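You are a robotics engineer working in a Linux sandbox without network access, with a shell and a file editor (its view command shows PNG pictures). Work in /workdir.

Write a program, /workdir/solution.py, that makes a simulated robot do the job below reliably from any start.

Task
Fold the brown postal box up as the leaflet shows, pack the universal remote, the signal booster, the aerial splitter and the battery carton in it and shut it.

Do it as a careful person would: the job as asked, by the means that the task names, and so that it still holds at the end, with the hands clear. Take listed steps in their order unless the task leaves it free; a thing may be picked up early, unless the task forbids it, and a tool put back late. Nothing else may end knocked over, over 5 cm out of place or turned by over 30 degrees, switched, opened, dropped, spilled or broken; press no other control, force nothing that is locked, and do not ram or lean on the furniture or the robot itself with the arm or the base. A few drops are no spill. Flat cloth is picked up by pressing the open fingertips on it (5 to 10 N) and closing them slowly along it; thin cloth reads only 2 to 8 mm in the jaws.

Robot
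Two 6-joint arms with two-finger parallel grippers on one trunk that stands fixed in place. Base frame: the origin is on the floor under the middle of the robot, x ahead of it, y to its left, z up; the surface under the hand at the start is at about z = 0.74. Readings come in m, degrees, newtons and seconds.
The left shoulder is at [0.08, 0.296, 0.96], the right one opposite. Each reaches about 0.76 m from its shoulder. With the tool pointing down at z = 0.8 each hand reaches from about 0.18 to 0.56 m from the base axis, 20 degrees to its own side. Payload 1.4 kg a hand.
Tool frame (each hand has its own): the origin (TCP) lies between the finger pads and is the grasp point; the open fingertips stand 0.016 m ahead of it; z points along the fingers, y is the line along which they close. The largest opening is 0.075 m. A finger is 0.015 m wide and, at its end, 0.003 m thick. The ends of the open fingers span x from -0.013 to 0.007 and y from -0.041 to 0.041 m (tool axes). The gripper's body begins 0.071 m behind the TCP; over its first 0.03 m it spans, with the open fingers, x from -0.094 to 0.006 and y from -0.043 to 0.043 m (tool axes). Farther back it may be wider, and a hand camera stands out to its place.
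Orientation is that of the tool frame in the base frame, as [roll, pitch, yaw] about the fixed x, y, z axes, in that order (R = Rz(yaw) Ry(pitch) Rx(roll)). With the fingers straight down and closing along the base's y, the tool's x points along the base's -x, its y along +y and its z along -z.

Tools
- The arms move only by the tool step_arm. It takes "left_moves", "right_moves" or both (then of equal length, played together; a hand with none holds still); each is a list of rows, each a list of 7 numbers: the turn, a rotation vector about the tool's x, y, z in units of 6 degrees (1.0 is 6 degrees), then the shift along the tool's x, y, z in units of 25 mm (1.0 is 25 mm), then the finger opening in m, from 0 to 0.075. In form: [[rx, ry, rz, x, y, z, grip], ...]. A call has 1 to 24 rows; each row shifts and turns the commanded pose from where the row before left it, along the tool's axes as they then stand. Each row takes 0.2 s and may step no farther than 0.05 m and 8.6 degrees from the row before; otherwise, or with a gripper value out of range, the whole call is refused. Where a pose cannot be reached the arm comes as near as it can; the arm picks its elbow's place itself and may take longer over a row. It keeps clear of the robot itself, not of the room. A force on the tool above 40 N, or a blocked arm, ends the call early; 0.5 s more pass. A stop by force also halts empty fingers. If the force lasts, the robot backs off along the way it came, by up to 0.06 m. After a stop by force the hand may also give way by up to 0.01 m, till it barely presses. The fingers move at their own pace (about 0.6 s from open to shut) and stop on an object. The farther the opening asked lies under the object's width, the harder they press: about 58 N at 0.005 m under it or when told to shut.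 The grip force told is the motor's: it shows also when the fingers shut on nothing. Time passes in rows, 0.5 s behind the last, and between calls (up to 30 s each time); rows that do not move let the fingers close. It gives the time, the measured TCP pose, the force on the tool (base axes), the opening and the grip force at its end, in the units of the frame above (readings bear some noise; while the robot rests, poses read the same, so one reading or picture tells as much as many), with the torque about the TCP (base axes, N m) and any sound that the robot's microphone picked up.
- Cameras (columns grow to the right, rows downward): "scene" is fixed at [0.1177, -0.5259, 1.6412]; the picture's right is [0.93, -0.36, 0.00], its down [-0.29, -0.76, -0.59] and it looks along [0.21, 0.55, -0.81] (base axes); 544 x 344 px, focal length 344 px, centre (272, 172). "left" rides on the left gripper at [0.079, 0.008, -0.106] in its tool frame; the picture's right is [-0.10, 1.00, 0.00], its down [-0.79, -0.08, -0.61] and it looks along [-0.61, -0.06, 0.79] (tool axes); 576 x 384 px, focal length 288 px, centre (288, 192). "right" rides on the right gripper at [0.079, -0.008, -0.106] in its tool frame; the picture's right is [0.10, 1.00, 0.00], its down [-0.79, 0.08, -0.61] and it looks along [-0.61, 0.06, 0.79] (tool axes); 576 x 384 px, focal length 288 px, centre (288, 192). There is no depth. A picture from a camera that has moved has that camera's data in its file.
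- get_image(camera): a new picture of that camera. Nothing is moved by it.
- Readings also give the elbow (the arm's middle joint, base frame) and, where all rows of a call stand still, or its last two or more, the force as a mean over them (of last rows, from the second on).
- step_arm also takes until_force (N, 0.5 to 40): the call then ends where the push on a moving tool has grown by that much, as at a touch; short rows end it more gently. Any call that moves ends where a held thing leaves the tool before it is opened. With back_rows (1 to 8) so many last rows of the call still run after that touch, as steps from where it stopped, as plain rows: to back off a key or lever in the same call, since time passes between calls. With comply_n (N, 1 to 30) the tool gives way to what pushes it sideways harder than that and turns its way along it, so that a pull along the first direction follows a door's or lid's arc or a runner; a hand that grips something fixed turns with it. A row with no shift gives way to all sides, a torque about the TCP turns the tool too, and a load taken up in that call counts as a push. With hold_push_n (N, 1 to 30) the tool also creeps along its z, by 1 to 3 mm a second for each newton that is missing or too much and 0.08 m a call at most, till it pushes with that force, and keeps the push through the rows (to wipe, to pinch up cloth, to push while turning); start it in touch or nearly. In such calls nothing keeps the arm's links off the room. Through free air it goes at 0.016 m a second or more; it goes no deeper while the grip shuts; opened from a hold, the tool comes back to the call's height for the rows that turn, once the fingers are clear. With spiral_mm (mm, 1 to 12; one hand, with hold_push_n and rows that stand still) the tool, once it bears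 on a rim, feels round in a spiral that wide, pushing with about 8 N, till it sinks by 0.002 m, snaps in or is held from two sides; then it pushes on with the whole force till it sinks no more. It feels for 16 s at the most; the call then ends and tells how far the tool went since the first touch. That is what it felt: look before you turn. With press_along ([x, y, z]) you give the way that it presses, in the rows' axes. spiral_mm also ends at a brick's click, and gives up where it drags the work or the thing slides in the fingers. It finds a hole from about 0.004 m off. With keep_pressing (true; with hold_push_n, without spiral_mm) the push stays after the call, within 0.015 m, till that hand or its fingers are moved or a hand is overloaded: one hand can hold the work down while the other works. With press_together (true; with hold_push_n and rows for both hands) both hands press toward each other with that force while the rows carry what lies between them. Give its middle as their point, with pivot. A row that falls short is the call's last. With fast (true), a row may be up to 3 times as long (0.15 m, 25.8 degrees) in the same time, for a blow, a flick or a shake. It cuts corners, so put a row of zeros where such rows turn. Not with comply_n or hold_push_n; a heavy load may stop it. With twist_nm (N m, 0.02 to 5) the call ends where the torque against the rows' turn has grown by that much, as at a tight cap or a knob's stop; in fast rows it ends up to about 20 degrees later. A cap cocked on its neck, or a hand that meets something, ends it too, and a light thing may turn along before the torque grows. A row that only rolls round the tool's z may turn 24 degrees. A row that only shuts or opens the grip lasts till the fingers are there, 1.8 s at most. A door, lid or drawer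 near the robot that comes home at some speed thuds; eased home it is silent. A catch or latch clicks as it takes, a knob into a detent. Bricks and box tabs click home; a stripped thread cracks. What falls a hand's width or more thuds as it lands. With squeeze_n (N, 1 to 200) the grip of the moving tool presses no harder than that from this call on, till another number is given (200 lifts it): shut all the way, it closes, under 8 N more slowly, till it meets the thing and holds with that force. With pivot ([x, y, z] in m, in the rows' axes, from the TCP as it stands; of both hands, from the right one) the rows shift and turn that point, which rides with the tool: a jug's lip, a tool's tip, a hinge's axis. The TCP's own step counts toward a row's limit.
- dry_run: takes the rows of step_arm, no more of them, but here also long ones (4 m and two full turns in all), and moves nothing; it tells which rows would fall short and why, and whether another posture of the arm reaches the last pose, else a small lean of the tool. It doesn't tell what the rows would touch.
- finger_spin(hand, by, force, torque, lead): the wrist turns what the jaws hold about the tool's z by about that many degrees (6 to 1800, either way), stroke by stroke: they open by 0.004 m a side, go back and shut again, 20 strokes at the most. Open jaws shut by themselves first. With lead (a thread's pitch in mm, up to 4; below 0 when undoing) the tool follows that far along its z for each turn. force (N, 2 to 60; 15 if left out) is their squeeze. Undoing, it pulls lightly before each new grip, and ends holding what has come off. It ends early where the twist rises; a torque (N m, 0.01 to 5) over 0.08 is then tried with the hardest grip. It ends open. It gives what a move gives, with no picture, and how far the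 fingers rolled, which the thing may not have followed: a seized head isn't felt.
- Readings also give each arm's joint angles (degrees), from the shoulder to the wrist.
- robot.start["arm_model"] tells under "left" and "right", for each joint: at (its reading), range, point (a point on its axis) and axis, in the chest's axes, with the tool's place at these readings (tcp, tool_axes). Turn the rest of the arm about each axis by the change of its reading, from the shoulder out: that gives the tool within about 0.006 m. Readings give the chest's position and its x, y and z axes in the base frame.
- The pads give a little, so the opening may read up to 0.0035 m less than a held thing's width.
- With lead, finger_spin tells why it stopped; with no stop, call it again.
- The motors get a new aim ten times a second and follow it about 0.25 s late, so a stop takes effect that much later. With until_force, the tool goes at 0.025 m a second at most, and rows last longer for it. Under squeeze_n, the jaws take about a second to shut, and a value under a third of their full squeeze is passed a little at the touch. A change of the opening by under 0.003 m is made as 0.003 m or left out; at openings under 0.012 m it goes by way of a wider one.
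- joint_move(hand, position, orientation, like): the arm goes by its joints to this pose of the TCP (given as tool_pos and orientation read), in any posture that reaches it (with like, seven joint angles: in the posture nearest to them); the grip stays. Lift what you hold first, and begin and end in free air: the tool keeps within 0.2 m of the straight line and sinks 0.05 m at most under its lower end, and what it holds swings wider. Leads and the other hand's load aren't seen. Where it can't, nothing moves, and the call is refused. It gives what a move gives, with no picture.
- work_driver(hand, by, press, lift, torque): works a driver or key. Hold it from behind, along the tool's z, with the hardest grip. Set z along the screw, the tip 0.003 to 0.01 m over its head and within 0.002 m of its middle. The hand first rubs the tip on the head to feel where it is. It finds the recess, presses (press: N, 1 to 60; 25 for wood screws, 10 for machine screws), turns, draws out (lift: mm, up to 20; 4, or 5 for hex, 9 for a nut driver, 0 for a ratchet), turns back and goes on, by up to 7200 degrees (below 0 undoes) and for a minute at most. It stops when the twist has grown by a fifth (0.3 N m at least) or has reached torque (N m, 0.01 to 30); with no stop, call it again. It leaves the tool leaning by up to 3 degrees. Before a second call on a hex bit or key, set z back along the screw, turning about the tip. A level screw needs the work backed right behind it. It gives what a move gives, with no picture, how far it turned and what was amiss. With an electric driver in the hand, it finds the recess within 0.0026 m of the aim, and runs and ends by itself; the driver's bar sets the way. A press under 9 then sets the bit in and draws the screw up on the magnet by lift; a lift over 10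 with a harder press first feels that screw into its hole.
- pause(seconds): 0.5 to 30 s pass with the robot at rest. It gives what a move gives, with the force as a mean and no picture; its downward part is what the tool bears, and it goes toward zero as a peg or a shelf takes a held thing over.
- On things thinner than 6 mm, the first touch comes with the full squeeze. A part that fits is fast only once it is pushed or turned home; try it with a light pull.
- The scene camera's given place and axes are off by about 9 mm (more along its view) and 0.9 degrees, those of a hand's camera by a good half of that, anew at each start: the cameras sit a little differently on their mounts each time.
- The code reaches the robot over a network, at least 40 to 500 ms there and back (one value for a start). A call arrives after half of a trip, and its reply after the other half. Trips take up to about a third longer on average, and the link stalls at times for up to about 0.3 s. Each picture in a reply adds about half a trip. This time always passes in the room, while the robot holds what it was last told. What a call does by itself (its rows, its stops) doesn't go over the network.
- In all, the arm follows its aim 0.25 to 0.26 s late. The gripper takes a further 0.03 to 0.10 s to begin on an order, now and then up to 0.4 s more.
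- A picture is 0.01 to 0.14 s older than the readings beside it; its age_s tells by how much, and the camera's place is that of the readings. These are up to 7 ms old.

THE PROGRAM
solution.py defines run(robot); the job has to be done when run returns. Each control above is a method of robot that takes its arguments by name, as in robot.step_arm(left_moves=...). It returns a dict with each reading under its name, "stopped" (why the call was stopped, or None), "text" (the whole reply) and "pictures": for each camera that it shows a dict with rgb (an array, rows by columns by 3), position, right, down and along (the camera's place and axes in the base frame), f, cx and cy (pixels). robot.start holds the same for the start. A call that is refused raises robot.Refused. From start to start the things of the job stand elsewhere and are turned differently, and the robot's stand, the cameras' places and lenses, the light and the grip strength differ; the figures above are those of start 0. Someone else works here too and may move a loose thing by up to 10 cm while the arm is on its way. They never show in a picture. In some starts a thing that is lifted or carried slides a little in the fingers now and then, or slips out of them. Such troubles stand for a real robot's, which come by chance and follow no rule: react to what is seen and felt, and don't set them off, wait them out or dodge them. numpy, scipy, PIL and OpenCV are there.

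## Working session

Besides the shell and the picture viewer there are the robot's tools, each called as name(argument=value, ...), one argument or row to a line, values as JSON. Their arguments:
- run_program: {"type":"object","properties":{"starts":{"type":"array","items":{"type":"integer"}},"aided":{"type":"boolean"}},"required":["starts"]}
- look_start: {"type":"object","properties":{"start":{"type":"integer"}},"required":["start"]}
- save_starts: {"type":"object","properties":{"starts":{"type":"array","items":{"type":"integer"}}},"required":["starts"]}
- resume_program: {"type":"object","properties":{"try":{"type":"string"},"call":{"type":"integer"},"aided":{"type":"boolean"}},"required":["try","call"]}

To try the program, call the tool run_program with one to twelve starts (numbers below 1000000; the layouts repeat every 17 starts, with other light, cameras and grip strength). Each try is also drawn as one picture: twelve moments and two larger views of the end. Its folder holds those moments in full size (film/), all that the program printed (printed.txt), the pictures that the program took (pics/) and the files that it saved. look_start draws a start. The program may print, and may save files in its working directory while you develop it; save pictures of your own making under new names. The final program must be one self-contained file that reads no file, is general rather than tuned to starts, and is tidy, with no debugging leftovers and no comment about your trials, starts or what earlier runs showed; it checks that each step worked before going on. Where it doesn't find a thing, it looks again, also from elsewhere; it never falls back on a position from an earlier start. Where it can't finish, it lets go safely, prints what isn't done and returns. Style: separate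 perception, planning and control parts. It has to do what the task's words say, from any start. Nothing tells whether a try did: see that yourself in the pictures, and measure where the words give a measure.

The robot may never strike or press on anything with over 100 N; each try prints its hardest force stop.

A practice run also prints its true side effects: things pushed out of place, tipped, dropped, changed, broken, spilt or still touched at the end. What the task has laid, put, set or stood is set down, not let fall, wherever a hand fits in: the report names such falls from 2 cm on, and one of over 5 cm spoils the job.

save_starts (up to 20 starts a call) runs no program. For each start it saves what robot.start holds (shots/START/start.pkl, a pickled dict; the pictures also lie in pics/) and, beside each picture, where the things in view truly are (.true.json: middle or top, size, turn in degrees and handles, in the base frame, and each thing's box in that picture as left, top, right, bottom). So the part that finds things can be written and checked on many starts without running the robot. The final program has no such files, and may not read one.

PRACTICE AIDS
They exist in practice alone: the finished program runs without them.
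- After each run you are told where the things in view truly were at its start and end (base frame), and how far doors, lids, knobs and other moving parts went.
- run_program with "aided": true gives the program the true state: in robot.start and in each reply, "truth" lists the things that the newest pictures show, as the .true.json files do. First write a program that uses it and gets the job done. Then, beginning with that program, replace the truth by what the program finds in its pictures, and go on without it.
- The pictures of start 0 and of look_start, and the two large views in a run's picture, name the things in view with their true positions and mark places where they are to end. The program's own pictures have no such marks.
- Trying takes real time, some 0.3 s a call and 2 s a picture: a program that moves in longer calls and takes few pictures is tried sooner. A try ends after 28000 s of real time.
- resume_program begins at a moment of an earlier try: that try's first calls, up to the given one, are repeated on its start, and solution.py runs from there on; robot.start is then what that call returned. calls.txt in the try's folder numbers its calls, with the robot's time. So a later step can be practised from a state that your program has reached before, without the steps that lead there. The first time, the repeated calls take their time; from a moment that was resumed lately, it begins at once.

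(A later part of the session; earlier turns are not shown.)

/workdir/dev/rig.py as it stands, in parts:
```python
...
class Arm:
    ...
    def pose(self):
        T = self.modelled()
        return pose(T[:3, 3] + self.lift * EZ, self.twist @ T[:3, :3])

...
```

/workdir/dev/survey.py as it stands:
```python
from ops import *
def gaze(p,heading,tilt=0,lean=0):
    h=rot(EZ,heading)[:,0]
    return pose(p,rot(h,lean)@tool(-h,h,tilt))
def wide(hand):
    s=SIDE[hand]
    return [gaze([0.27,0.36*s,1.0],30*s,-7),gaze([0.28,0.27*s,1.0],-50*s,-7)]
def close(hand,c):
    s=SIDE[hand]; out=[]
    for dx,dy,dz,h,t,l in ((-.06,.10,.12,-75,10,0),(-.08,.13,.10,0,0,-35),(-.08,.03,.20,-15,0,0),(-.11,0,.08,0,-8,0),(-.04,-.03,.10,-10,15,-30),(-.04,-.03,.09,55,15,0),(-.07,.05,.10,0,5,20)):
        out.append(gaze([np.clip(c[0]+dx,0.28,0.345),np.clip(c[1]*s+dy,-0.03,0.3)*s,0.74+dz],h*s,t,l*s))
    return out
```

```bash
cd /workdir && cat dev/see.py && cat solution.py && cat tmp/fit2.py tmp/tips.py && ls tmp runs | head -150
```

```text
from boxmodel import *
import cv2
from scipy.ndimage import map_coordinates


def camera_pose(picture):
    U, _, V = np.linalg.svd(np.c_[picture['right'], picture['down'], picture['along']])
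    return pose(picture['position'], U @ V)


def project(picture, camera, points):
    d = apply(inv(camera), points)
    return d[..., :2] / np.maximum(d[..., 2:], 1e-3) * picture['f'] + [picture['cx'] - 0.5, picture['cy'] - 0.5]


def rays(picture, camera, pixels):
    d = (np.asarray(pixels, float) - [picture['cx'] - 0.5, picture['cy'] - 0.5]) / picture['f']
    return np.concatenate([d, np.ones(d.shape[:-1] + (1,))], -1) @ camera[:3, :3].T


def _outline_samples():
    rows = []
    for k, (_, _, _, outline) in enumerate(PANELS.values()):
        for a, b in zip(outline, np.roll(outline, -1, 0)):
            length = np.linalg.norm(b - a)
            t = (b - a) / length
            for s in np.linspace(0.003, length - 0.003, int(length / 0.004)) if length > 0.012 else []:
                rows.append([k, *(a + s * t), t[1], -t[0]])
    rows = np.array(rows)
    return rows[:, 0].astype(int), rows[:, 1:3], rows[:, 3:]


EDGE_PANEL, EDGE_POINT, EDGE_NORMAL = _outline_samples()


def card_depth(poses, origin, directions):
    """How far along each direction the first card is met (inf where there is none)."""
    depth = np.full(len(directions), np.inf)
    for name, T in poses.items():
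        o, d = apply(inv(T), origin), directions @ T[:3, :3]
        for z in (0, CARD * MM):
            t = (z - o[2]) / np.where(np.abs(d[:, 2]) < 1e-9, 1e-9, d[:, 2])
            hit = (t > 0) & within(PANELS[name][3], o[:2] + t[:, None] * d[:, :2])
            depth = np.where(hit, np.minimum(depth, t), depth)
    return depth


def placed(folds, panel, points):
    T = np.array(list(panel_poses(folds).values()))[panel]
    return np.einsum('nij,nj->ni', T[:, :3, :3], points) + T[:, :3, 3]


def silhouette(picture, camera, folds):
    """Points of the card's outline against its surroundings: panel, flat place, pixel and outward normal."""
    poses = panel_poses(folds)
    T = np.array(list(poses.values()))[EDGE_PANEL]
    eye = np.einsum('nji,nj->ni', T[:, :3, :3], camera[:3, 3] - T[:, :3, 3])
    faces_eye = ((eye[:, :2] - EDGE_POINT) * EDGE_NORMAL).sum(1) > 0
    flat = np.c_[EDGE_POINT, np.where(faces_eye == (eye[:, 2] > 0), 0, CARD * MM)]
    zero = np.zeros(len(flat))
    at = lambda shift: project(picture, camera, placed(folds, EDGE_PANEL, flat + shift))
    u = at(0)
    t = at(1e-4 * np.c_[-EDGE_NORMAL[:, 1], EDGE_NORMAL[:, 0], zero]) - u
    n = np.c_[t[:, 1], -t[:, 0]] / np.maximum(np.linalg.norm(t, axis=1), 1e-9)[:, None]
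    n *= np.sign((n * (at(1e-4 * np.c_[EDGE_NORMAL, zero]) - u)).sum(1))[:, None]
    height, width = picture['rgb'].shape[:2]
    keep = (apply(inv(camera), placed(folds, EDGE_PANEL, flat))[:, 2] > 0.04) & (u > 3).all(1) & (u < [width - 4, height - 4]).all(1)
    keep = np.nonzero(keep)[0]
    for out in (1.5, 5):
        keep = keep[np.isinf(card_depth(poses, camera[:3, 3], rays(picture, camera, u[keep] + out * n[keep])))]
    return EDGE_PANEL[keep], flat[keep], u[keep], n[keep]


def find_edges(picture, u, n, reach):
    """Along each normal, the step from card brown to table blue: its offset in pixels, and whether there is one."""
    s = np.arange(-reach - 3, reach + 3.01, 0.5)
    Q = u[:, None] + n[:, None] * s[None, :, None]
    rgb = picture['rgb'].astype(np.float32)
    warm = map_coordinates(rgb[..., 0] - rgb[..., 2], [Q[..., 1], Q[..., 0]], order=1)
    hue = warm / (map_coordinates(rgb.sum(2), [Q[..., 1], Q[..., 0]], order=1) + 40)
    step = (warm[:, 4:-8] - warm[:, 8:-4]) * ((hue[:, :-12] > 0.07) & (hue[:, 12:] < -0.04))
    i, best = np.arange(len(u)), step.argmax(1)
    found = (step[i, best] > 10) & (best > 0) & (best < step.shape[1] - 1)
    k = np.clip(best, 1, step.shape[1] - 2)
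    bend = np.minimum(step[i, k - 1] - 2 * step[i, k] + step[i, k + 1], -1e-3)
    return s[6:-6][k] + 0.5 * np.clip(0.5 * (step[i, k - 1] - step[i, k + 1]) / bend, -1, 1), found


def solve(residuals, x, count, scale, rounds=3):
    """Gauss-Newton; the first count residuals are down-weighted where they are outliers."""
    for _ in range(rounds):
        r = residuals(x)
        J = np.stack([(residuals(x + 1e-3 * e) - r) / 1e-3 for e in np.eye(len(x))], 1)
        w = np.ones(len(r))
        w[:count] = 1 / (1 + (r[:count] / scale) ** 2)
        H = J.T @ (J * w[:, None])
        x = x - np.linalg.solve(H, J.T @ (w * r))
    return x, np.linalg.inv(H)


def fit_view(picture, camera, folds, loose={}, shift=0.008, turn=2.0, reaches=(24, 14, 8, 4, 3)):
    """Refines a camera's pose in the box frame and the loose fold angles (name: spread)."""
    def state(x):
        bent = dict(folds)
        for (name, spread), v in zip(loose.items(), x[6:]):
            bent[name] += spread * v
        return camera @ pose(x[:3] * shift, rotv(np.radians(x[3:6] * turn))), bent
    x = np.zeros(6 + len(loose))
    for reach in reaches:
        panel, flat, u, n = silhouette(picture, *state(x))
        offset, found = find_edges(picture, u, n, reach)
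        panel, flat, n, seen = panel[found], flat[found], n[found], (u + n * offset[:, None])[found]

        def residuals(x):
            C, bent = state(x)
            return np.r_[((project(picture, C, placed(bent, panel, flat)) - seen) * n).sum(1) / 1.5, x]
        x, cov = solve(residuals, x, len(n), reach / 5)
    miss = np.abs(residuals(x)[:len(n)]) * 1.5
    C, bent = state(x)
    return dict(camera=C, folds=bent, x=x, cov=cov, good=int((miss < 1).sum()), n=len(found), rms=np.sqrt(np.mean(np.minimum(miss, 1) ** 2)) if len(miss) else 1,
                obs=(panel, flat, n, seen))
import sys; sys.path.insert(0,'/workdir/dev')
from survey import *
def run(robot):
    w=Rig(robot); L=[]
    def snap(cam,tag):
        p=w.picture(cam); L.append(dict(cam=cam,tag=tag,pic=p,reading={k:v for k,v in w.shot.items() if k not in('pictures','truth')},truth=w.shot.get('truth')))
    arms=list(w.arms.values())
    for k in range(2):
        w.move({a:Aim(wide(a.name)[k],OPEN) for a in arms},by_joints=True,step=0.045,rest=3)
        if k==0: snap('scene','scene')
        for a in arms: snap(a.name,'wide')
    t=[t for e in L for t in e['truth'] if t['name']=='brown postal box'][0]
    c=np.array(t['centre'])+rot(EZ,t['yaw'])@[0,.07,0]
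    for a,b in (arms,arms[::-1]):
        w.move({b:Aim(wide(b.name)[0])},by_joints=True,step=0.045)
        for T in close(a.name,c):
            if margin(a.name,T)<3: continue
            w.move({a:Aim(T)},by_joints=True,step=0.045,rest=3); snap(a.name,'close')
    w.move({a:Aim(wide(a.name)[0]) for a in arms},by_joints=True,step=0.045)
    for a in arms:
        s=SIDE[a.name]
        for T in (gaze([0.30,0.33*s,0.93],0,0),gaze([0.30,0.30*s,0.90],-25*s,25)):
            w.move({a:Aim(T)},by_joints=True,step=0.045,rest=3); snap(a.name,'far')
        w.move({a:Aim(wide(a.name)[0])},by_joints=True,step=0.045)
    pickle.dump(L,open('log.pkl','wb'))
import sys; sys.path.insert(0,'/workdir/tmp')
from fit0 import *
from tips import find_tips
L,h=pickle.load(open('tmp/fit1.pkl','rb'))
def mountof(e):
    hd=e['cam']; return inv(pose(e['reading'][hd+'_tool_pos'],rpy(e['reading'][hd+'_orientation'])))@camT(e['pic'])
M0={hd:[mountof(e) for e in L if e['cam']==hd] for hd in SIDE}
for hd in SIDE:
    print(np.array([m[:3,3]*1000 for m in M0[hd]]).round(1).tolist())
tips={}
for hd in SIDE:
    im=np.max([e['pic']['rgb'] for e in L if e['cam']==hd],0); p=[e['pic'] for e in L if e['cam']==hd][0]
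    gs=proj(p,M0[hd][0],np.array([(0.007,-0.0385,0.0135),(0.007,0.0385,0.0135)]))
    tips[hd]=(p,find_tips(im,gs)[:,:2]); print(tips[hd][1])
def model(x,e):
    hd=e['cam']; y=x[3:].reshape(2,12)[int(hd=='right')]
    q=ik(hd,pose(e['reading'][hd+'_tool_pos'],rpy(e['reading'][hd+'_orientation'])))
    T=fk(hd,q+y[:6]); M=M0[hd][0]@pose(y[6:9]/1000,rotv(np.radians(y[9:])))
    return T,M
def f(x):
    BB=B@pose([x[0]/1000,x[1]/1000,0],rot(EZ,x[2])); r=[x[:3]/[.4,.4,.3],x[3:]/np.tile([2,2,2,3,3,3,5,5,8,.5,.5,.5],2)]
    for e in L:
        T,M=model(x,e); X,n,q,ok=e['obs']; X=X*[1,1,0.28]
        r.append(((proj(e['pic'],inv(BB)@T@M,X)-q)*n).sum(1)/np.sqrt(len(X))*3)
    for e in (L[0],L[-1]):
        T,M=model(x,e); p,t=tips[e['cam']]
        r.append((proj(p,M,np.array([(0.007,-0.0385,0.0135),(0.007,0.0385,0.0135)]))-t).ravel()/0.5)
    return np.concatenate(r)
r=least_squares(f,np.zeros(27)); x=r.x
print(x[:3],'\n',x[3:].reshape(2,12).round(2),r.fun[-8:])
BB=B@pose([x[0]/1000,x[1]/1000,0],rot(EZ,x[2]))
for e in L:
    T,M=model(x,e); Tt=BB@e['C']@inv(M); hd=e['cam']
    X,n,q,ok=e['obs']
    print(hd,'true-read',((T[:3,3]-e['reading'][hd+'_tool_pos'])*1000).round(1),'resid',((Tt[:3,3]-T[:3,3])*1000).round(1),np.degrees(logr(Tt[:3,:3]@T[:3,:3].T)).round(2),np.sqrt(np.mean((((proj(e['pic'],inv(BB)@T@M,X*[1,1,.28])-q)*n).sum(1))**2)).round(2))
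import sys; sys.path.insert(0,'/workdir/dev')
from kin import *
import pickle, cv2
from scipy.ndimage import map_coordinates
def find_tips(im,guess):
    g=cv2.GaussianBlur(im.astype(np.float32).max(2),(0,0),0.6)
    out=[]
    for u,v in guess:
        u=int(u);v=int(v)
        win=g[v-28:v+45,u-28:u+28]
        dark=np.percentile(win[-12:],15); bright=np.median(win[:12])
        big=cv2.resize(win,None,fx=4,fy=4,interpolation=cv2.INTER_CUBIC)
        n,lab,st,_=cv2.connectedComponentsWithStats((big<(dark+bright)/2+0.1*(bright-dark)).astype(np.uint8))
        k=1+np.argmax([ (lab[-1]==i).sum() for i in range(1,n)])
        ys,xs=np.nonzero(lab==k); top=ys.min(); m=ys<top+6
        out.append([u-28+(xs[m].mean()+0.5)/4-0.5,v-28+top/4-0.5,bright/max(dark,1)])
    return np.array(out)
if __name__=='__main__':
  np.set_printoptions(precision=1,suppress=True,linewidth=200)
  for h in ['left','right']:
    R=[]
    for s in range(17):
        d=pickle.load(open(f'shots/{s}/start.pkl','rb')); p=d['pictures'][h]
        T=pose(d[h+'_tool_pos'],rpy(d[h+'_orientation']))
        C=inv(T)@pose(p['position'],np.c_[p['right'],p['down'],p['along']])
        X=apply(inv(C),[(0.006,-0.0385,0.016),(0.006,0.0385,0.016)]); gs=X[:,:2]/X[:,2:]*p['f']+[p['cx']-.5,p['cy']-.5]
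        t=find_tips(p['rgb'],gs)
        rays=np.c_[(t[:,:2]-[p['cx']-.5,p['cy']-.5])/p['f'],[1,1]]@C[:3,:3].T
        # tips share x,z and are 0.077 apart in y
        A=np.c_[rays[0],-rays[1]]; lam=np.linalg.lstsq(A,[0,-0.077,0],rcond=None)[0]
        P=C[:3,3]+rays*lam[:,None]
        print(h,s,C[:3,3]*1000,C[:3,2]*100,(t[:,:2]-gs).ravel(),t[:,2],P.mean(0)*1000,(P[1]-P[0])*1000); R.append(P.mean(0)*1000)
    print(np.median(R,0),np.std(R,0))
runs:
002_start0
003_start0
004_start0
005_start0
006_start0
007_start0
008_start0
009_start0
010_start0
011_start0
012_start0
013_start0
014_start0
015_start0
016_start0
017_start0
018_start0
019_start0
020_start0
021_start0
022_start0
023_start0
024_start0
025_start0
026_start0
027_start0
028_start0
029_start0
030_start0
031_start0
032_start0
033_start0
034_start0
035_start0
036_start0
037_start0
038_start0
039_start0
040_start0
041_start0
041_start1
041_start2
041_start3
041_start4
041_start5
041_start6
041_start7
041_start8

tmp:
M0.pkl
a.png
b.png
crop.py
fing.py
fing2.py
fit0.pkl
fit0.py
fit1.pkl
fit1.py
fit2.py
flex.py
l10.png
l12.png
l14.png
l18.png
l20.png
l23.png
l25.png
l31.png
l34.png
l36.png
l43.png
l45.png
l48.png
l50.png
l56.png
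l59.png
l6.png
l61.png
l68.png
l70.png
l73.png
l75.png
l8.png
l81.png
l84.png
l86.png
leaf1.png
leaf15.png
leaf16.png
leaf3.png
m.png
mont.py
ortho.py
ortho2.py
shut_ok.py
state_a.pkl
state_b.pkl
state_c.pkl
state_d.pkl
state_e.pkl
state_f.pkl
state_g.pkl
state_h.pkl
state_i.pkl
state_j.pkl
state_k.pkl
stiff.py
t.py
tips.py
```

```bash
cd /workdir && for r in 030 031 036 038 039 040; do echo "=== $r"; cat runs/${r}_start0/solution.py; done; cat tmp/mont.py tmp/crop.py tmp/ortho.py; ls runs/041_start0 runs/041_start0/pics | head -60
```

```text
=== 030
import sys; sys.path.insert(0,'/workdir/dev')
from bench import *
from ops import *
def run(robot):
    w=Bench(robot,'e'); F,L=w.F,w.L
    tuck_inner(w,F); w.save('f')
=== 031
import sys; sys.path.insert(0,'/workdir/dev')
from bench import *
from ops import *
def run(robot):
    w=Bench(robot,'f'); F,L=w.F,w.L
    unhold(w,L,vec(20,15),tool(vec(-w.far),-EY,32),100)
    w.move({L:park(w,L)},by_joints=True,step=0.045)
    RH=tool(vec(-w.far),EY,32); p=vec(15,150)
    for s in (1,-1):
        inward=vec(-s); name='wing'+'+-'[s<0]
        w.move({F:w.aim(vec(15,60,130),RH,grip=0)},by_joints=True)
        pick_up_edge(w,L,name,vec(s*138.4,228),inward,EY)
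        R=tool(EY,inward*8-EY*15,17)
        w.move({L:w.aim(vec(s*148,238,25),R,pad(R,inward))})
        hold(w,F,p,RH)
        raise_panel(w,L,name,vec(s*96.8,238),inward,41.6,R,166,12,12)
        rise(w,[L]); unhold(w,F,p,RH)
    w.save('h')
    w.move({F:w.aim(vec(15,60,130),RH,grip=0)},by_joints=True)
    pick_up_edge(w,L,'flap',vec(15,325),-EY,vec(1))
    R=tool(vec(1),-EY,8)
    w.move({L:w.aim(vec(15,335,25),R,pad(R,-EY))})
    hold(w,F,p,RH)
    raise_panel(w,L,'flap',vec(15,283.5),-EY,41.5,R,178,20,18)
    rise(w,[L]); unhold(w,F,p,RH); w.save('i')
=== 036
import sys; sys.path.insert(0,'/workdir/dev')
from bench import *
from ops import *
def run(robot):
    w=Bench(robot,'h',214); F,L=w.F,w.L
    RH=tool(vec(-w.far),EY,32); p=vec(15,150)
    w.move({F:w.aim(vec(15,60,130),RH,grip=0)},by_joints=True)
    pick_up_edge(w,L,'flap',vec(15,325),-EY,vec(1))
    R=tool(vec(1),-EY,8)
    w.move({L:w.aim(vec(15,335,25),R,pad(R,-EY))})
    hold(w,F,p,RH)
    raise_panel(w,L,'flap',vec(15,283.5),-EY,41.5,R,128,6,6)
    rise(w,[L]); unhold(w,F,p,RH)
    RH=tool(vec(-w.far),EY,42); p=vec(0,-79.5,49)
    w.move({F:w.aim(p+vec(z=50),RH,grip=0)},by_joints=True,rest=2); w.look(F)
    hold(w,F,p,RH,14)
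    swing_lid(w,L)
    sweep_lid(w,L)
    def both(tag):
        w.tell(tag+' L%s'%L.force,L,pad(L.pose()[:3,:3],-EZ,L.opening),LID[:3]); w.tell(tag+' F%s'%F.force,F,TIP,LID[:3])
    w.move({F:[w.aim(p+vec(z=3),RH),w.aim(p+vec(0,-15,12),RH),w.aim(vec(0,-130,75),tool(vec(-w.far),EY,62))]},step=0.015,rest=2)
    both('left'); w.look(F)
    cmd=60
    for k in range(3):
        if w.folds['lid']>63.5: break
        cmd+=66-w.folds['lid']
        w.move({L:on_lid(w,89,cmd,180,3,69)},step=0.003,rest=3); both('low %.0f'%cmd)
    lid=w.folds['lid']
    fl=lambda a,push,l=lid,back=0: on_flap(w,{'back':89,'lid':l,'flap':a},push,back)
    w.move({F:[fl(66,0,back=8),fl(66,0)]},step=0.01)
    A=np.linspace(72,108,6)
    w.move({F:[fl(a,(a-66)*0.12) for a in A]},step=0.01,rest=3); both('in')
    A=np.linspace(lid,77,5)
    w.move({F:[fl(106,5,l) for l in A],L:[on_lid(w,89,cmd+l-lid,180,3,69) for l in A]},step=0.01,rest=3); both('down')
    w.move({L:on_lid(w,89,82,180,10,69)},step=0.003,rest=2); both('deep')
    w.move({F:[fl(100,0,77,5),fl(100,0,77,40)]},step=0.01,rest=2); both('out')
    w.move({L:on_lid(w,89,91,180,14,72)},step=0.003,rest=4); both('home')
    a=on_lid(w,89,91,180,0,75); b=on_lid(w,89,91,180,0,75); b.T[:3,3]+=[0,-0.02,0.08]
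    w.move({L:[a,b]},step=0.008,rest=3); both('off')
    robot.pause(seconds=30); both('off')
=== 038
import sys; sys.path.insert(0,'/workdir/dev')
from bench import *
from ops import *
def run(robot):
    w=Bench(robot,(37,256)); F,L=w.F,w.L
    RH=tool(vec(-w.far),EY,42); p=vec(0,-79.5,49)
    def both(tag):
        w.tell(tag+' F%s'%F.force,F,pad(F.pose()[:3,:3],EY,F.opening),LID[:3])
    R=tool(vec(-w.far),EY,25)
    w.move({F:[w.aim(p+vec(z=3),RH),w.aim(p+vec(0,-15,12),RH),w.aim(vec(0,-125,100),R),w.aim(vec(0,-110,165),R,grip=0.05)]},step=0.025,rest=2)
    w.look(F); both('above')
    w.move({F:[astride(w,55,60,up=25,lever=38)]+[astride(w,l,60,(0,1),lever=33) for l in (56,61,66)]},step=0.01,rest=2); both('held')
    RA=tool(vec(-w.far),-EY,24); q=vec(0,86.5,-3)
    T=L.pose(); T[:3,3]+=w.box[:3,:3]@vec(0,0.08,0.02)
    w.move({L:[Aim(T),w.aim(vec(0,135,70),RA),w.aim(q+vec(0,30,25),RA)]},rest=2); w.look(L); w.tell('behind',L,TIP,LID[:3])
    w.move({L:[w.aim(q+vec(0,10,10),RA),w.aim(q+vec(0,0,8),RA),w.aim(q+vec(0,0,3),RA),w.aim(q+vec(0,0,3),RA,force=vec(z=-20))]},step=0.008,rest=1); w.tell('anchor',L,TIP,LID[:3])
    w.look(F); both('ready')
    w.move({F:[astride(w,66,a,(f,1)) for a,f in ((68,0),(78,1),(88,2.5),(98,4),(108,5))]},step=0.006,rest=3); both('in')
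    w.move({F:[astride(w,l,108,(5,1.5)) for l in (70,74,78.5)]},step=0.008,rest=2); both('down')
    w.move({F:[astride(w,l,a,(f,g),lever=b) for l,a,f,g,b in ((80,80,2,3,26),(81,45,0,3,30),(83,20,0,3,36))]},step=0.008,rest=2); both('out')
    w.move({F:[astride(w,l,20,(0,4),lever=38) for l in (87,92)]},step=0.006,rest=4); both('home')
    w.move({F:[astride(w,92,20,up=u,lever=38) for u in (5,30,90)]},step=0.015,rest=2)
    unhold(w,L,q+vec(0,5),RA,120); both('off')
    robot.pause(seconds=30); both('off')
=== 039
import sys; sys.path.insert(0,'/workdir/dev')
from bench import *
from ops import *
def run(robot):
    w=Bench(robot,(38,264)); F,L=w.F,w.L
    def both(tag):
        w.tell(tag+' F%s'%F.force,F,pad(F.pose()[:3,:3],-EY,F.opening),LID[:3])
    RA=tool(vec(-w.far),-EY,22); q=vec(0,80,-3)
    w.move({L:[w.aim(q+vec(0,15,10),RA),w.aim(q+vec(0,0,8),RA),w.aim(q+vec(0,0,3),RA),w.aim(q+vec(0,0,3),RA,force=vec(z=-20))]},step=0.008,rest=1); w.tell('anchor',L,TIP,LID[:3])
    w.look(F); both('ready')
    w.move({F:[astride(w,66,a,(f,1)) for a,f in ((68,0),(78,1),(88,2.5),(98,4),(108,5),(120,6))]},step=0.006,rest=3); both('in')
    w.move({F:[astride(w,l,120,(6,1.5)) for l in (70,74,78.5)]},step=0.008,rest=2); both('down')
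    w.move({F:[astride(w,l,a,(f,g),lever=b) for l,a,f,g,b in ((80,100,3,2,26),(81,75,0,3,26),(82,45,0,3,30),(83,20,0,3,36))]},step=0.008,rest=2); both('out')
    w.move({F:[astride(w,l,20,(0,4),lever=38) for l in (87,92)]},step=0.006,rest=4); both('home')
    w.move({F:[astride(w,92,20,up=u,lever=38) for u in (5,30,90)]},step=0.015,rest=2)
    unhold(w,L,q+vec(0,10),RA,120); both('off')
    robot.pause(seconds=30); both('off')
=== 040
import sys; sys.path.insert(0,'/workdir/dev')
from bench import *
from ops import *
def run(robot):
    w=Bench(robot,(39,270)); F,L=w.F,w.L
    def both(tag):
        w.tell(tag+' F%s'%F.force,F,pad(F.pose()[:3,:3],-EY,F.opening),LID[:3])
    RA=tool(vec(-w.far),-EY,22); q=vec(0,80,-3)
    w.move({F:[astride(w,l,a,(6,g),lever=b) for l,a,g,b in ((70,120,1.5,28),(74,118,1.5,27),(78,116,2,25),(80.5,112,3,21),(83,106,4,16))]},step=0.008,rest=2); both('down')
    w.move({F:[astride(w,l,a,(f,g),lever=b) for l,a,f,g,b in ((83.5,75,2,4,18),(84,45,0,4,26),(85,20,0,4,36))]},step=0.008,rest=2); both('out')
    w.move({F:[astride(w,l,20,(0,4),lever=38) for l in (88,92)]},step=0.006,rest=4); both('home')
    w.move({F:[astride(w,92,20,up=u,lever=38) for u in (5,30,90)]},step=0.015,rest=2); both('off')
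    unhold(w,L,q+vec(0,22),RA,120); both('off')
    robot.pause(seconds=30); both('off')
from PIL import Image
import sys
def mont(files,cols,out,scale=1):
    ims=[Image.open(f).convert('RGB') for f in files]
    w=max(i.width for i in ims);h=max(i.height for i in ims)
    w=int(w*scale);h=int(h*scale)
    rows=(len(ims)+cols-1)//cols
    M=Image.new('RGB',(w*cols,h*rows))
    for k,i in enumerate(ims):
        M.paste(i.resize((int(i.width*scale),int(i.height*scale)),Image.LANCZOS),((k%cols)*w,(k//cols)*h))
    M.save(out)
if __name__=='__main__':
    mont(sys.argv[4:],int(sys.argv[1]),sys.argv[3],float(sys.argv[2]))
import sys
from PIL import Image
import numpy as np
# crop.py out cols scale gamma x0 y0 x1 y1 files
out,cols,sc,g=sys.argv[1],int(sys.argv[2]),float(sys.argv[3]),float(sys.argv[4]); b=tuple(map(int,sys.argv[5:9]))
ims=[]
for f in sys.argv[9:]:
    i=Image.open(f).convert('RGB').crop(b); i=i.resize((int(i.width*sc),int(i.height*sc)),Image.BICUBIC)
    ims.append(Image.fromarray((255*(np.asarray(i)/255)**g).astype('uint8')))
w,h=ims[0].size; M=Image.new('RGB',(w*cols,h*((len(ims)+cols-1)//cols)))
for k,i in enumerate(ims): M.paste(i,((k%cols)*w,(k//cols)*h))
M.save(out)
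import sys; sys.path.insert(0,'/workdir/dev')
from kin import *
import pickle, cv2
L=pickle.load(open('runs/003_start0/log.pkl','rb'))
def proj(p,X):
    d=X-p['position']; z=d@p['along']
    return np.stack([p['cx']+p['f']*(d@p['right'])/z-0.5,p['cy']+p['f']*(d@p['down'])/z-0.5],-1)
B=pose([0.321,0.082,0.743],rot(EZ,-177))
out=[]
for k in [0,7,9,16]:
    e=L[k]
    a,b=np.meshgrid(np.arange(-200,200,1.),np.arange(-240,380,1.))
    P=np.stack([a/1000,b/1000,0*a],-1)
    uv=proj(e['pic'],apply(B,P)).astype(np.float32)
    im=cv2.remap(e['pic']['rgb'],uv[...,0],uv[...,1],cv2.INTER_CUBIC)
    for g in range(-200,400,50):
        x=g+200;y=g+240
        o=im.copy(); cv2.line(o,(x,0),(x,2000),(0,255,0),1); cv2.line(o,(0,y),(2000,y),(0,255,0),1); im=cv2.addWeighted(o,.3,im,.7,0)
        cv2.putText(im,str(g),(x,12),0,.4,(255,255,0)); cv2.putText(im,str(g),(0,y),0,.4,(255,255,0))
    out.append(im)
cv2.imwrite('tmp/a.png',np.hstack(out)[...,::-1])
runs/041_start0:
calls.txt
film
film.png
log.pkl
pics
printed.txt
solution.py

runs/041_start0/pics:
000_left.json
000_left.png
000_right.json
000_right.png
000_scene.json
000_scene.png
002_scene.json
002_scene.png
003_left.json
003_left.png
004_right.json
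004_right.png
006_left.json
006_left.png
007_right.json
007_right.png
011_left.json
011_left.png
014_left.json
014_left.png
016_left.json
016_left.png
018_left.json
018_left.png
021_left.json
021_left.png
023_left.json
023_left.png
026_left.json
026_left.png
030_right.json
030_right.png
032_right.json
032_right.png
035_right.json
035_right.png
037_right.json
037_right.png
039_right.json
039_right.png
042_right.json
042_right.png
044_right.json
044_right.png
048_left.json
048_left.png
050_left.json
050_left.png
054_right.json
054_right.png
```

```bash
cd /workdir && python3 -c "
import pickle,numpy as np,cv2
L=pickle.load(open('runs/041_start0/log.pkl','rb'))
print([(e['cam'],e['tag']) for e in L])
ims=[cv2.resize(e['pic']['rgb'],(384,256)) for e in L]
while len(ims)%5: ims.append(ims[0]*0)
cv2.imwrite('tmp/m.png',np.vstack([np.hstack(ims[i:i+5]) for i in range(0,len(ims),5)])[...,::-1])
"
```

```text
[('scene', 'scene'), ('left', 'wide'), ('right', 'wide'), ('left', 'wide'), ('right', 'wide'), ('left', 'close'), ('left', 'close'), ('left', 'close'), ('left', 'close'), ('left', 'close'), ('left', 'close'), ('left', 'close'), ('right', 'close'), ('right', 'close'), ('right', 'close'), ('right', 'close'), ('right', 'close'), ('right', 'close'), ('right', 'close'), ('left', 'far'), ('left', 'far'), ('right', 'far'), ('right', 'far')]
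```

View /workdir/tmp/m.png

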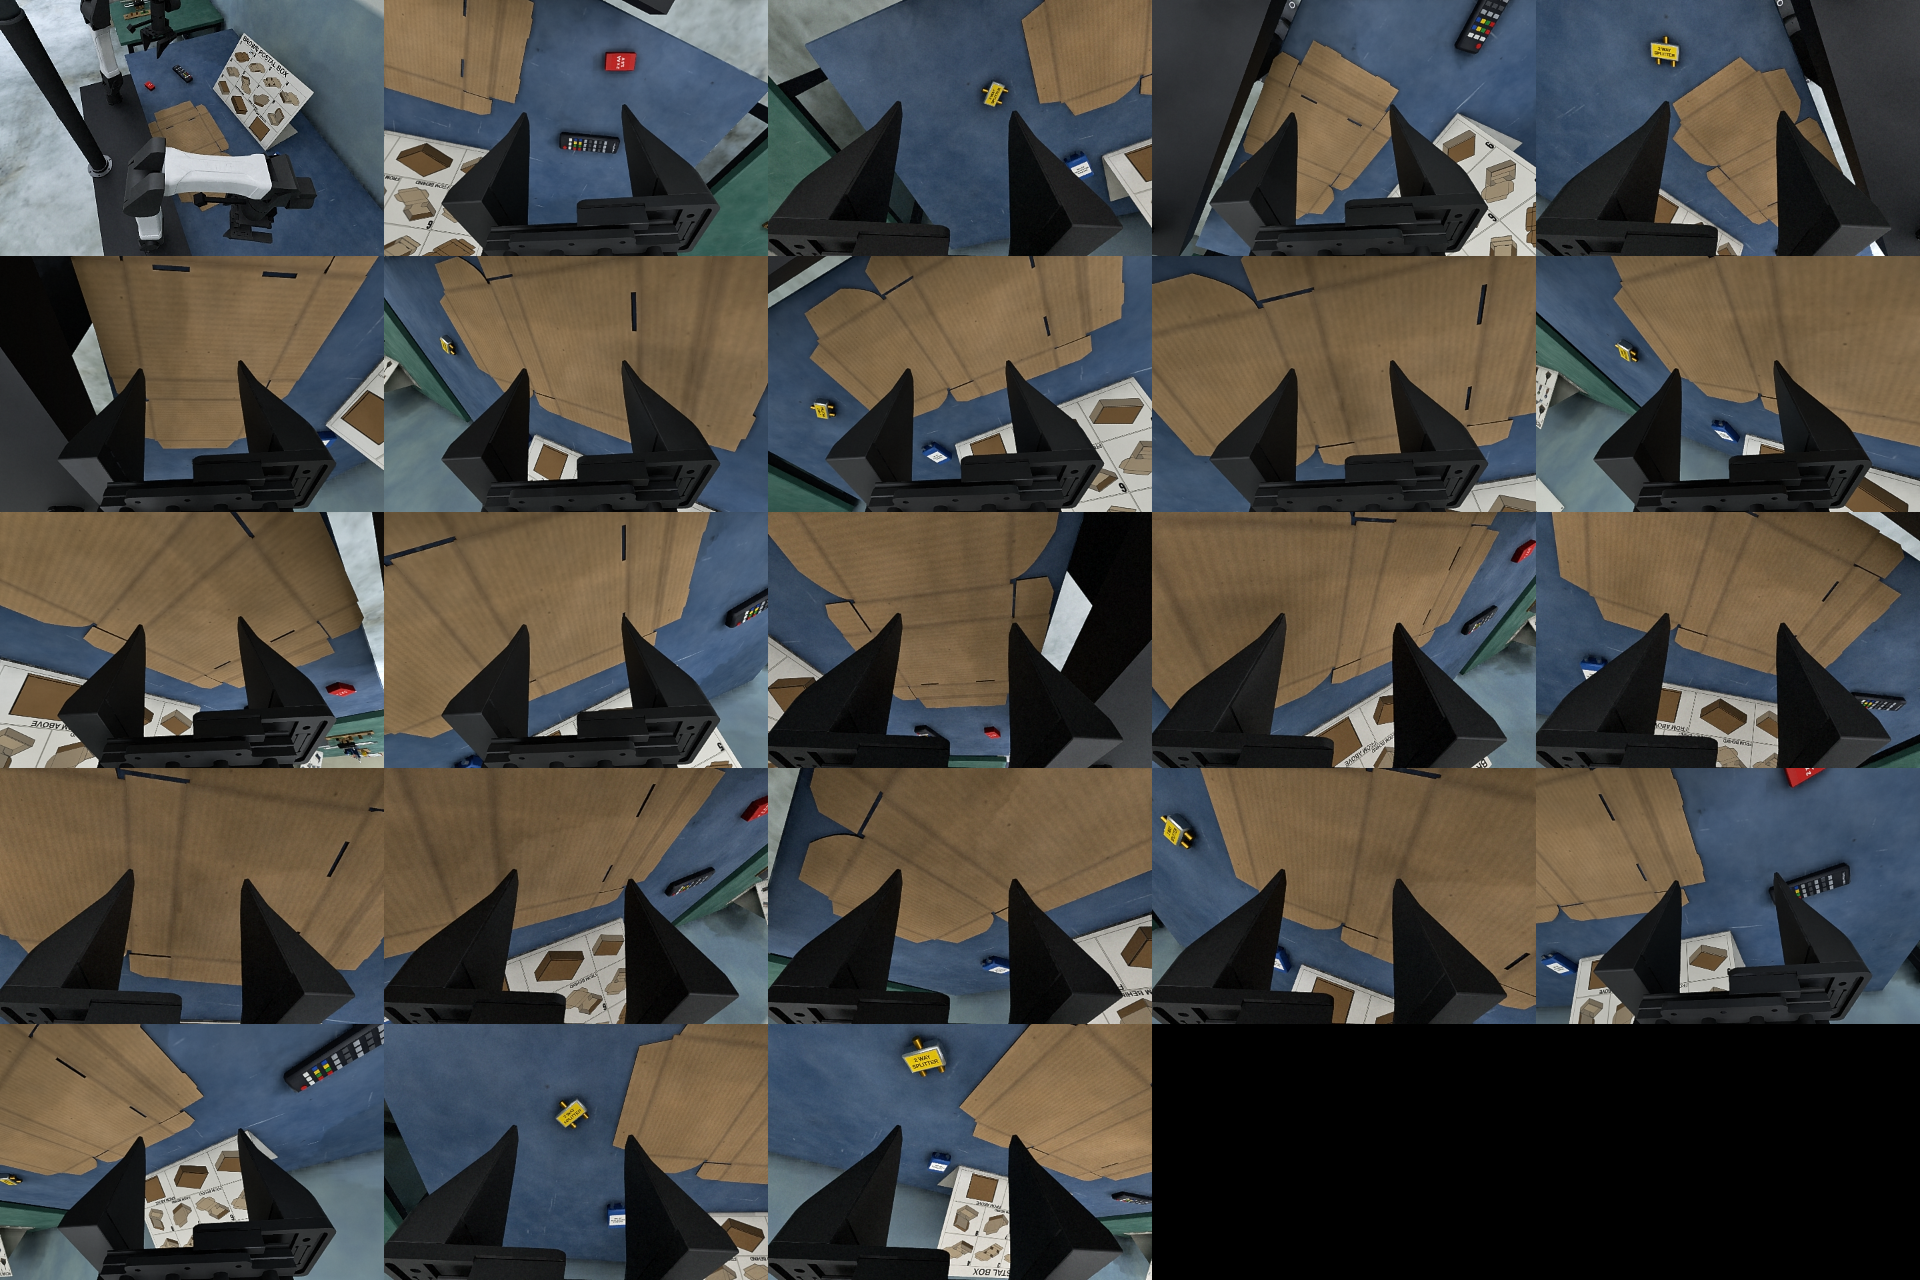

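```bash
cd /workdir && python3 -c "
import pickle,numpy as np,cv2
ims=[]
for s in range(9):
    L=pickle.load(open(f'runs/041_start{s}/log.pkl','rb'))
    ims+=[cv2.resize(e['pic']['rgb'],(336,224),interpolation=cv2.INTER_AREA) for e in L[:5]]
cv2.imwrite('tmp/m.png',np.vstack([np.hstack(ims[i:i+5]) for i in range(0,len(ims),5)])[...,::-1])
"
```

```text
(no output)
```

View /workdir/tmp/m.png

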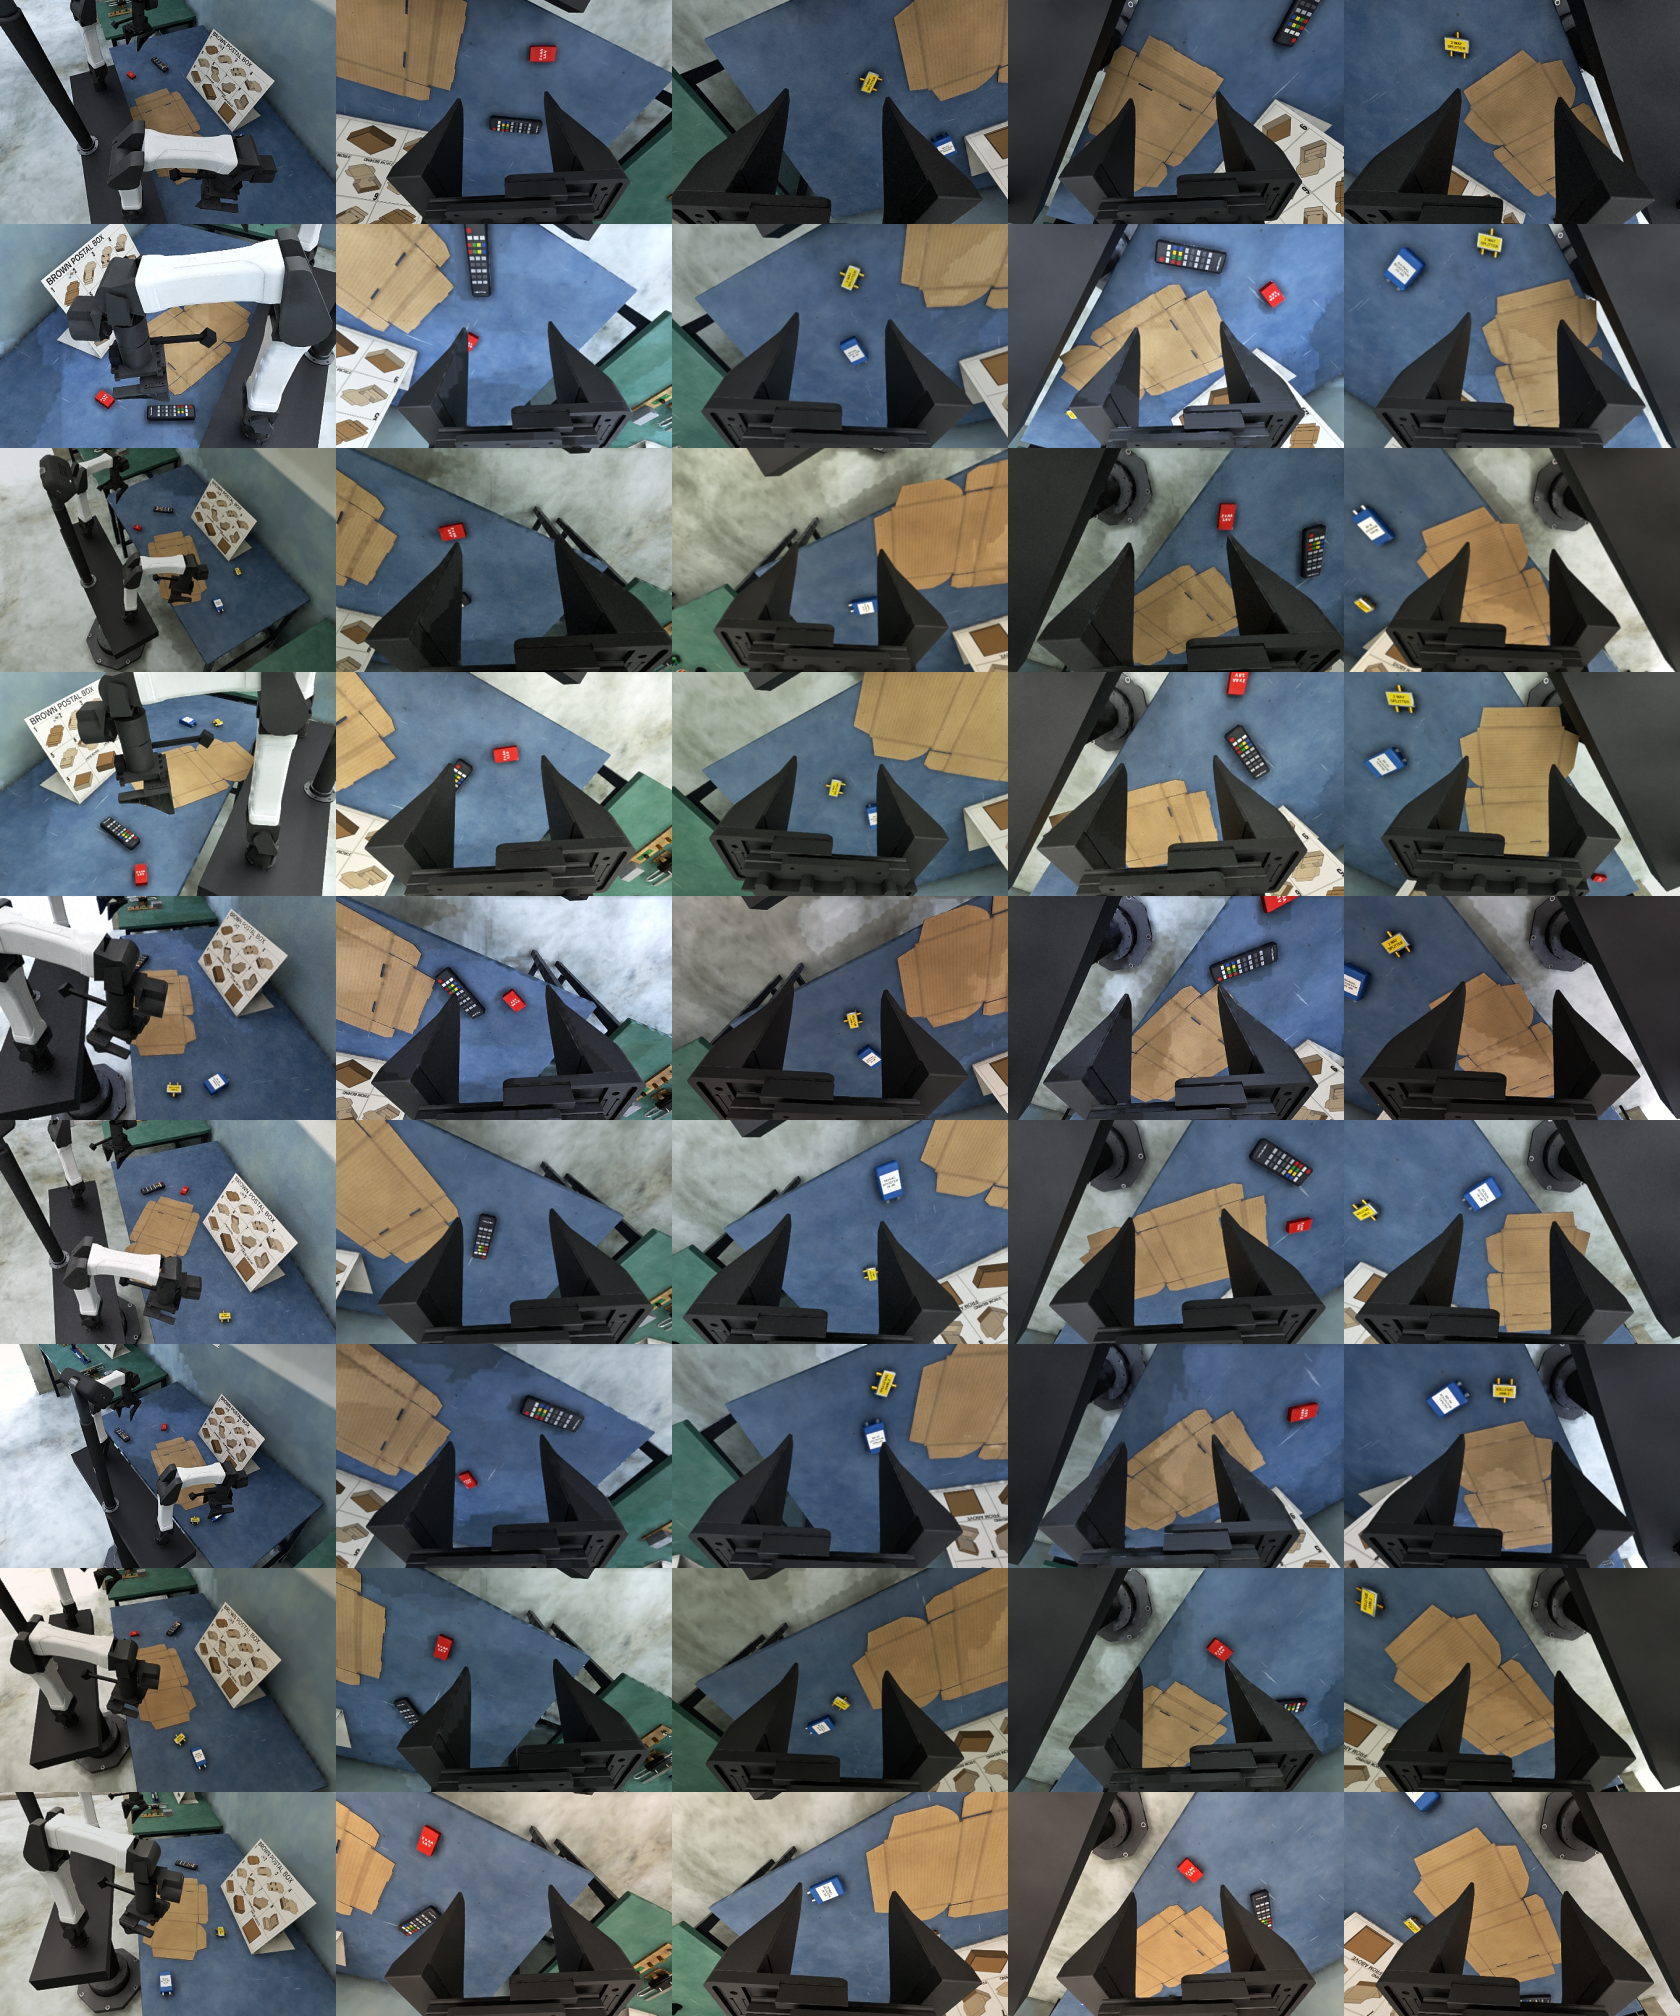

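```bash
cd /workdir && cat > tmp/t.py <<'E'
import sys; sys.path.insert(0,'dev')
from see import *
import pickle
np.set_printoptions(precision=3,suppress=True,linewidth=200)
for s in range(17):
    d=pickle.load(open(f'shots/{s}/start.pkl','rb'))
    m=d['arm_model']['left']
    e=[]
    for h in SIDE:
        q=np.delete(d[h+'_joint angles'],2); e.append(np.linalg.norm(fk(h,q)[:3,3]-d[h+'_tool_pos'])*1000)
    print(s,d['chest position'],np.array(e))
print(d.keys())
for s in range(9):
    L=pickle.load(open(f'runs/041_start{s}/log.pkl','rb'))
    t=[t for e in L for t in e['truth'] if t['name']=='brown postal box'][0]
    B=pose([*t['centre'][:2],0.74],rot(EZ,t['yaw']))
    for cam in ('left','right'):
        br=[];bl=[]
        for e in L:
            if e['cam']!=cam: continue
            rgb=e['pic']['rgb'].astype(float)[:150]; S=rgb.sum(2)+1
            w=(rgb[...,0]-rgb[...,2])/S; g=rgb[...,1]/S
            m=(w>.08)&(w<.35)&(S>120); br.append(np.c_[w[m],g[m],S[m]])
            m=(w<-.08)&(S>90); bl.append(np.c_[w[m],g[m],S[m]])
        br=np.vstack(br);bl=np.vstack(bl)
        print(s,cam,t['centre'][2],np.percentile(br,[10,50,90],0).T.ravel(),np.percentile(bl,[10,50,90],0).T.ravel())
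E
python3 tmp/t.py
```

```text
0 [0.0001, 0.0, 0.96] [0.622 0.815]
1 [0.0, 0.0001, 0.9598] [0.68 0.54]
2 [-0.0, 0.0001, 0.96] [0.871 0.32 ]
3 [0.0, -0.0001, 0.9599] [0.73  0.526]
4 [0.0001, 0.0001, 0.9601] [0.898 0.661]
5 [-0.0001, -0.0001, 0.96] [1.046 0.532]
6 [0.0, -0.0001, 0.96] [0.883 0.524]
7 [0.0, 0.0, 0.96] [0.785 0.645]
8 [-0.0001, -0.0, 0.9598] [0.64  0.724]
9 [-0.0001, 0.0, 0.9601] [0.802 0.44 ]
10 [-0.0001, 0.0001, 0.9599] [0.671 0.909]
11 [-0.0001, -0.0001, 0.9599] [0.724 0.794]
12 [0.0, 0.0, 0.96] [0.727 0.673]
13 [-0.0, 0.0, 0.9601] [0.431 0.889]
14 [0.0001, 0.0001, 0.9599] [0.622 0.97 ]
15 [-0.0, 0.0001, 0.9601] [0.559 0.849]
16 [0.0001, -0.0, 0.9598] [0.907 0.475]
dict_keys(['stopped', 'text', 'time', 'left_tool_pos', 'left_orientation', 'left_wrist_force', 'left_torque', 'left_opening', 'left_grasp_force', 'left_joint angles', 'left_elbow', 'right_tool_pos', 'right_orientation', 'right_wrist_force', 'right_torque', 'right_opening', 'right_grasp_force', 'right_joint angles', 'right_elbow', 'chest position', 'chest axes', 'pictures', 'arm_model'])
0 left 0.741 [  0.165   0.175   0.185   0.338   0.341   0.343 241.    289.    334.   ] [ -0.194  -0.169  -0.151   0.323   0.325   0.328 190.    259.    291.   ]
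0 right 0.741 [  0.171   0.183   0.196   0.335   0.339   0.343 232.    274.    322.   ] [ -0.19   -0.164  -0.143   0.321   0.326   0.331 191.    244.    276.   ]
1 left 0.741 [  0.119   0.14    0.159   0.339   0.342   0.344 348.    439.    504.   ] [ -0.2    -0.181  -0.156   0.319   0.323   0.326 225.    357.    444.   ]
1 right 0.741 [  0.145   0.169   0.181   0.34    0.343   0.346 298.    357.    417.   ] [ -0.185  -0.166  -0.147   0.323   0.326   0.329 220.    293.    335.   ]
2 left 0.741 [  0.179   0.195   0.209   0.344   0.348   0.352 251.    297.    368.   ] [ -0.169  -0.147  -0.131   0.331   0.336   0.341 180.    252.    298.   ]
2 right 0.741 [  0.21    0.221   0.229   0.339   0.341   0.343 304.    360.    402.   ] [ -0.139  -0.117  -0.101   0.332   0.335   0.338 198.    264.    302.   ]
3 left 0.741 [  0.176   0.191   0.203   0.343   0.347   0.35  365.    422.    485.   ] [ -0.139  -0.122  -0.109   0.331   0.334   0.337 301.    357.    406.   ]
3 right 0.741 [  0.177   0.188   0.198   0.349   0.352   0.354 356.    402.    441.   ] [ -0.153  -0.134  -0.116   0.335   0.338   0.341 277.    312.    359.   ]
4 left 0.741 [  0.138   0.165   0.18    0.333   0.336   0.339 307.    359.    426.   ] [ -0.207  -0.183  -0.145   0.314   0.32    0.326 183.    272.    355.   ]
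4 right 0.741 [  0.182   0.211   0.221   0.329   0.331   0.333 275.    321.    371.   ] [ -0.162  -0.139  -0.119   0.318   0.322   0.325 175.    234.    270.   ]
5 left 0.741 [  0.159   0.169   0.178   0.337   0.34    0.343 334.    378.    426.   ] [ -0.178  -0.161  -0.147   0.322   0.325   0.328 247.    295.    336.   ]
5 right 0.741 [  0.161   0.17    0.179   0.338   0.341   0.344 325.    374.    411.   ] [ -0.19   -0.167  -0.15    0.321   0.325   0.329 242.    296.    336.   ]
6 left 0.741 [  0.135   0.158   0.175   0.335   0.338   0.341 262.    315.    378.   ] [ -0.205  -0.184  -0.16    0.317   0.322   0.327 185.    229.    295.   ]
6 right 0.741 [  0.142   0.165   0.177   0.335   0.338   0.34  275.    314.    361.   ] [ -0.203  -0.179  -0.159   0.318   0.322   0.326 193.    234.    281.   ]
7 left 0.741 [  0.173   0.185   0.197   0.343   0.346   0.348 252.    299.    350.   ] [ -0.176  -0.155  -0.138   0.33    0.333   0.336 190.    238.    292.   ]
7 right 0.741 [  0.205   0.216   0.226   0.341   0.344   0.346 258.    306.    346.   ] [ -0.148  -0.127  -0.108   0.333   0.336   0.339 186.    226.    254.   ]
8 left 0.741 [  0.213   0.227   0.238   0.332   0.336   0.339 375.    423.    483.   ] [ -0.107  -0.093  -0.083   0.325   0.327   0.329 299.    340.    384.   ]
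8 right 0.741 [  0.204   0.217   0.228   0.336   0.34    0.342 371.    423.    466.   ] [ -0.12   -0.103  -0.09    0.325   0.328   0.331 275.    317.    363.   ]
```

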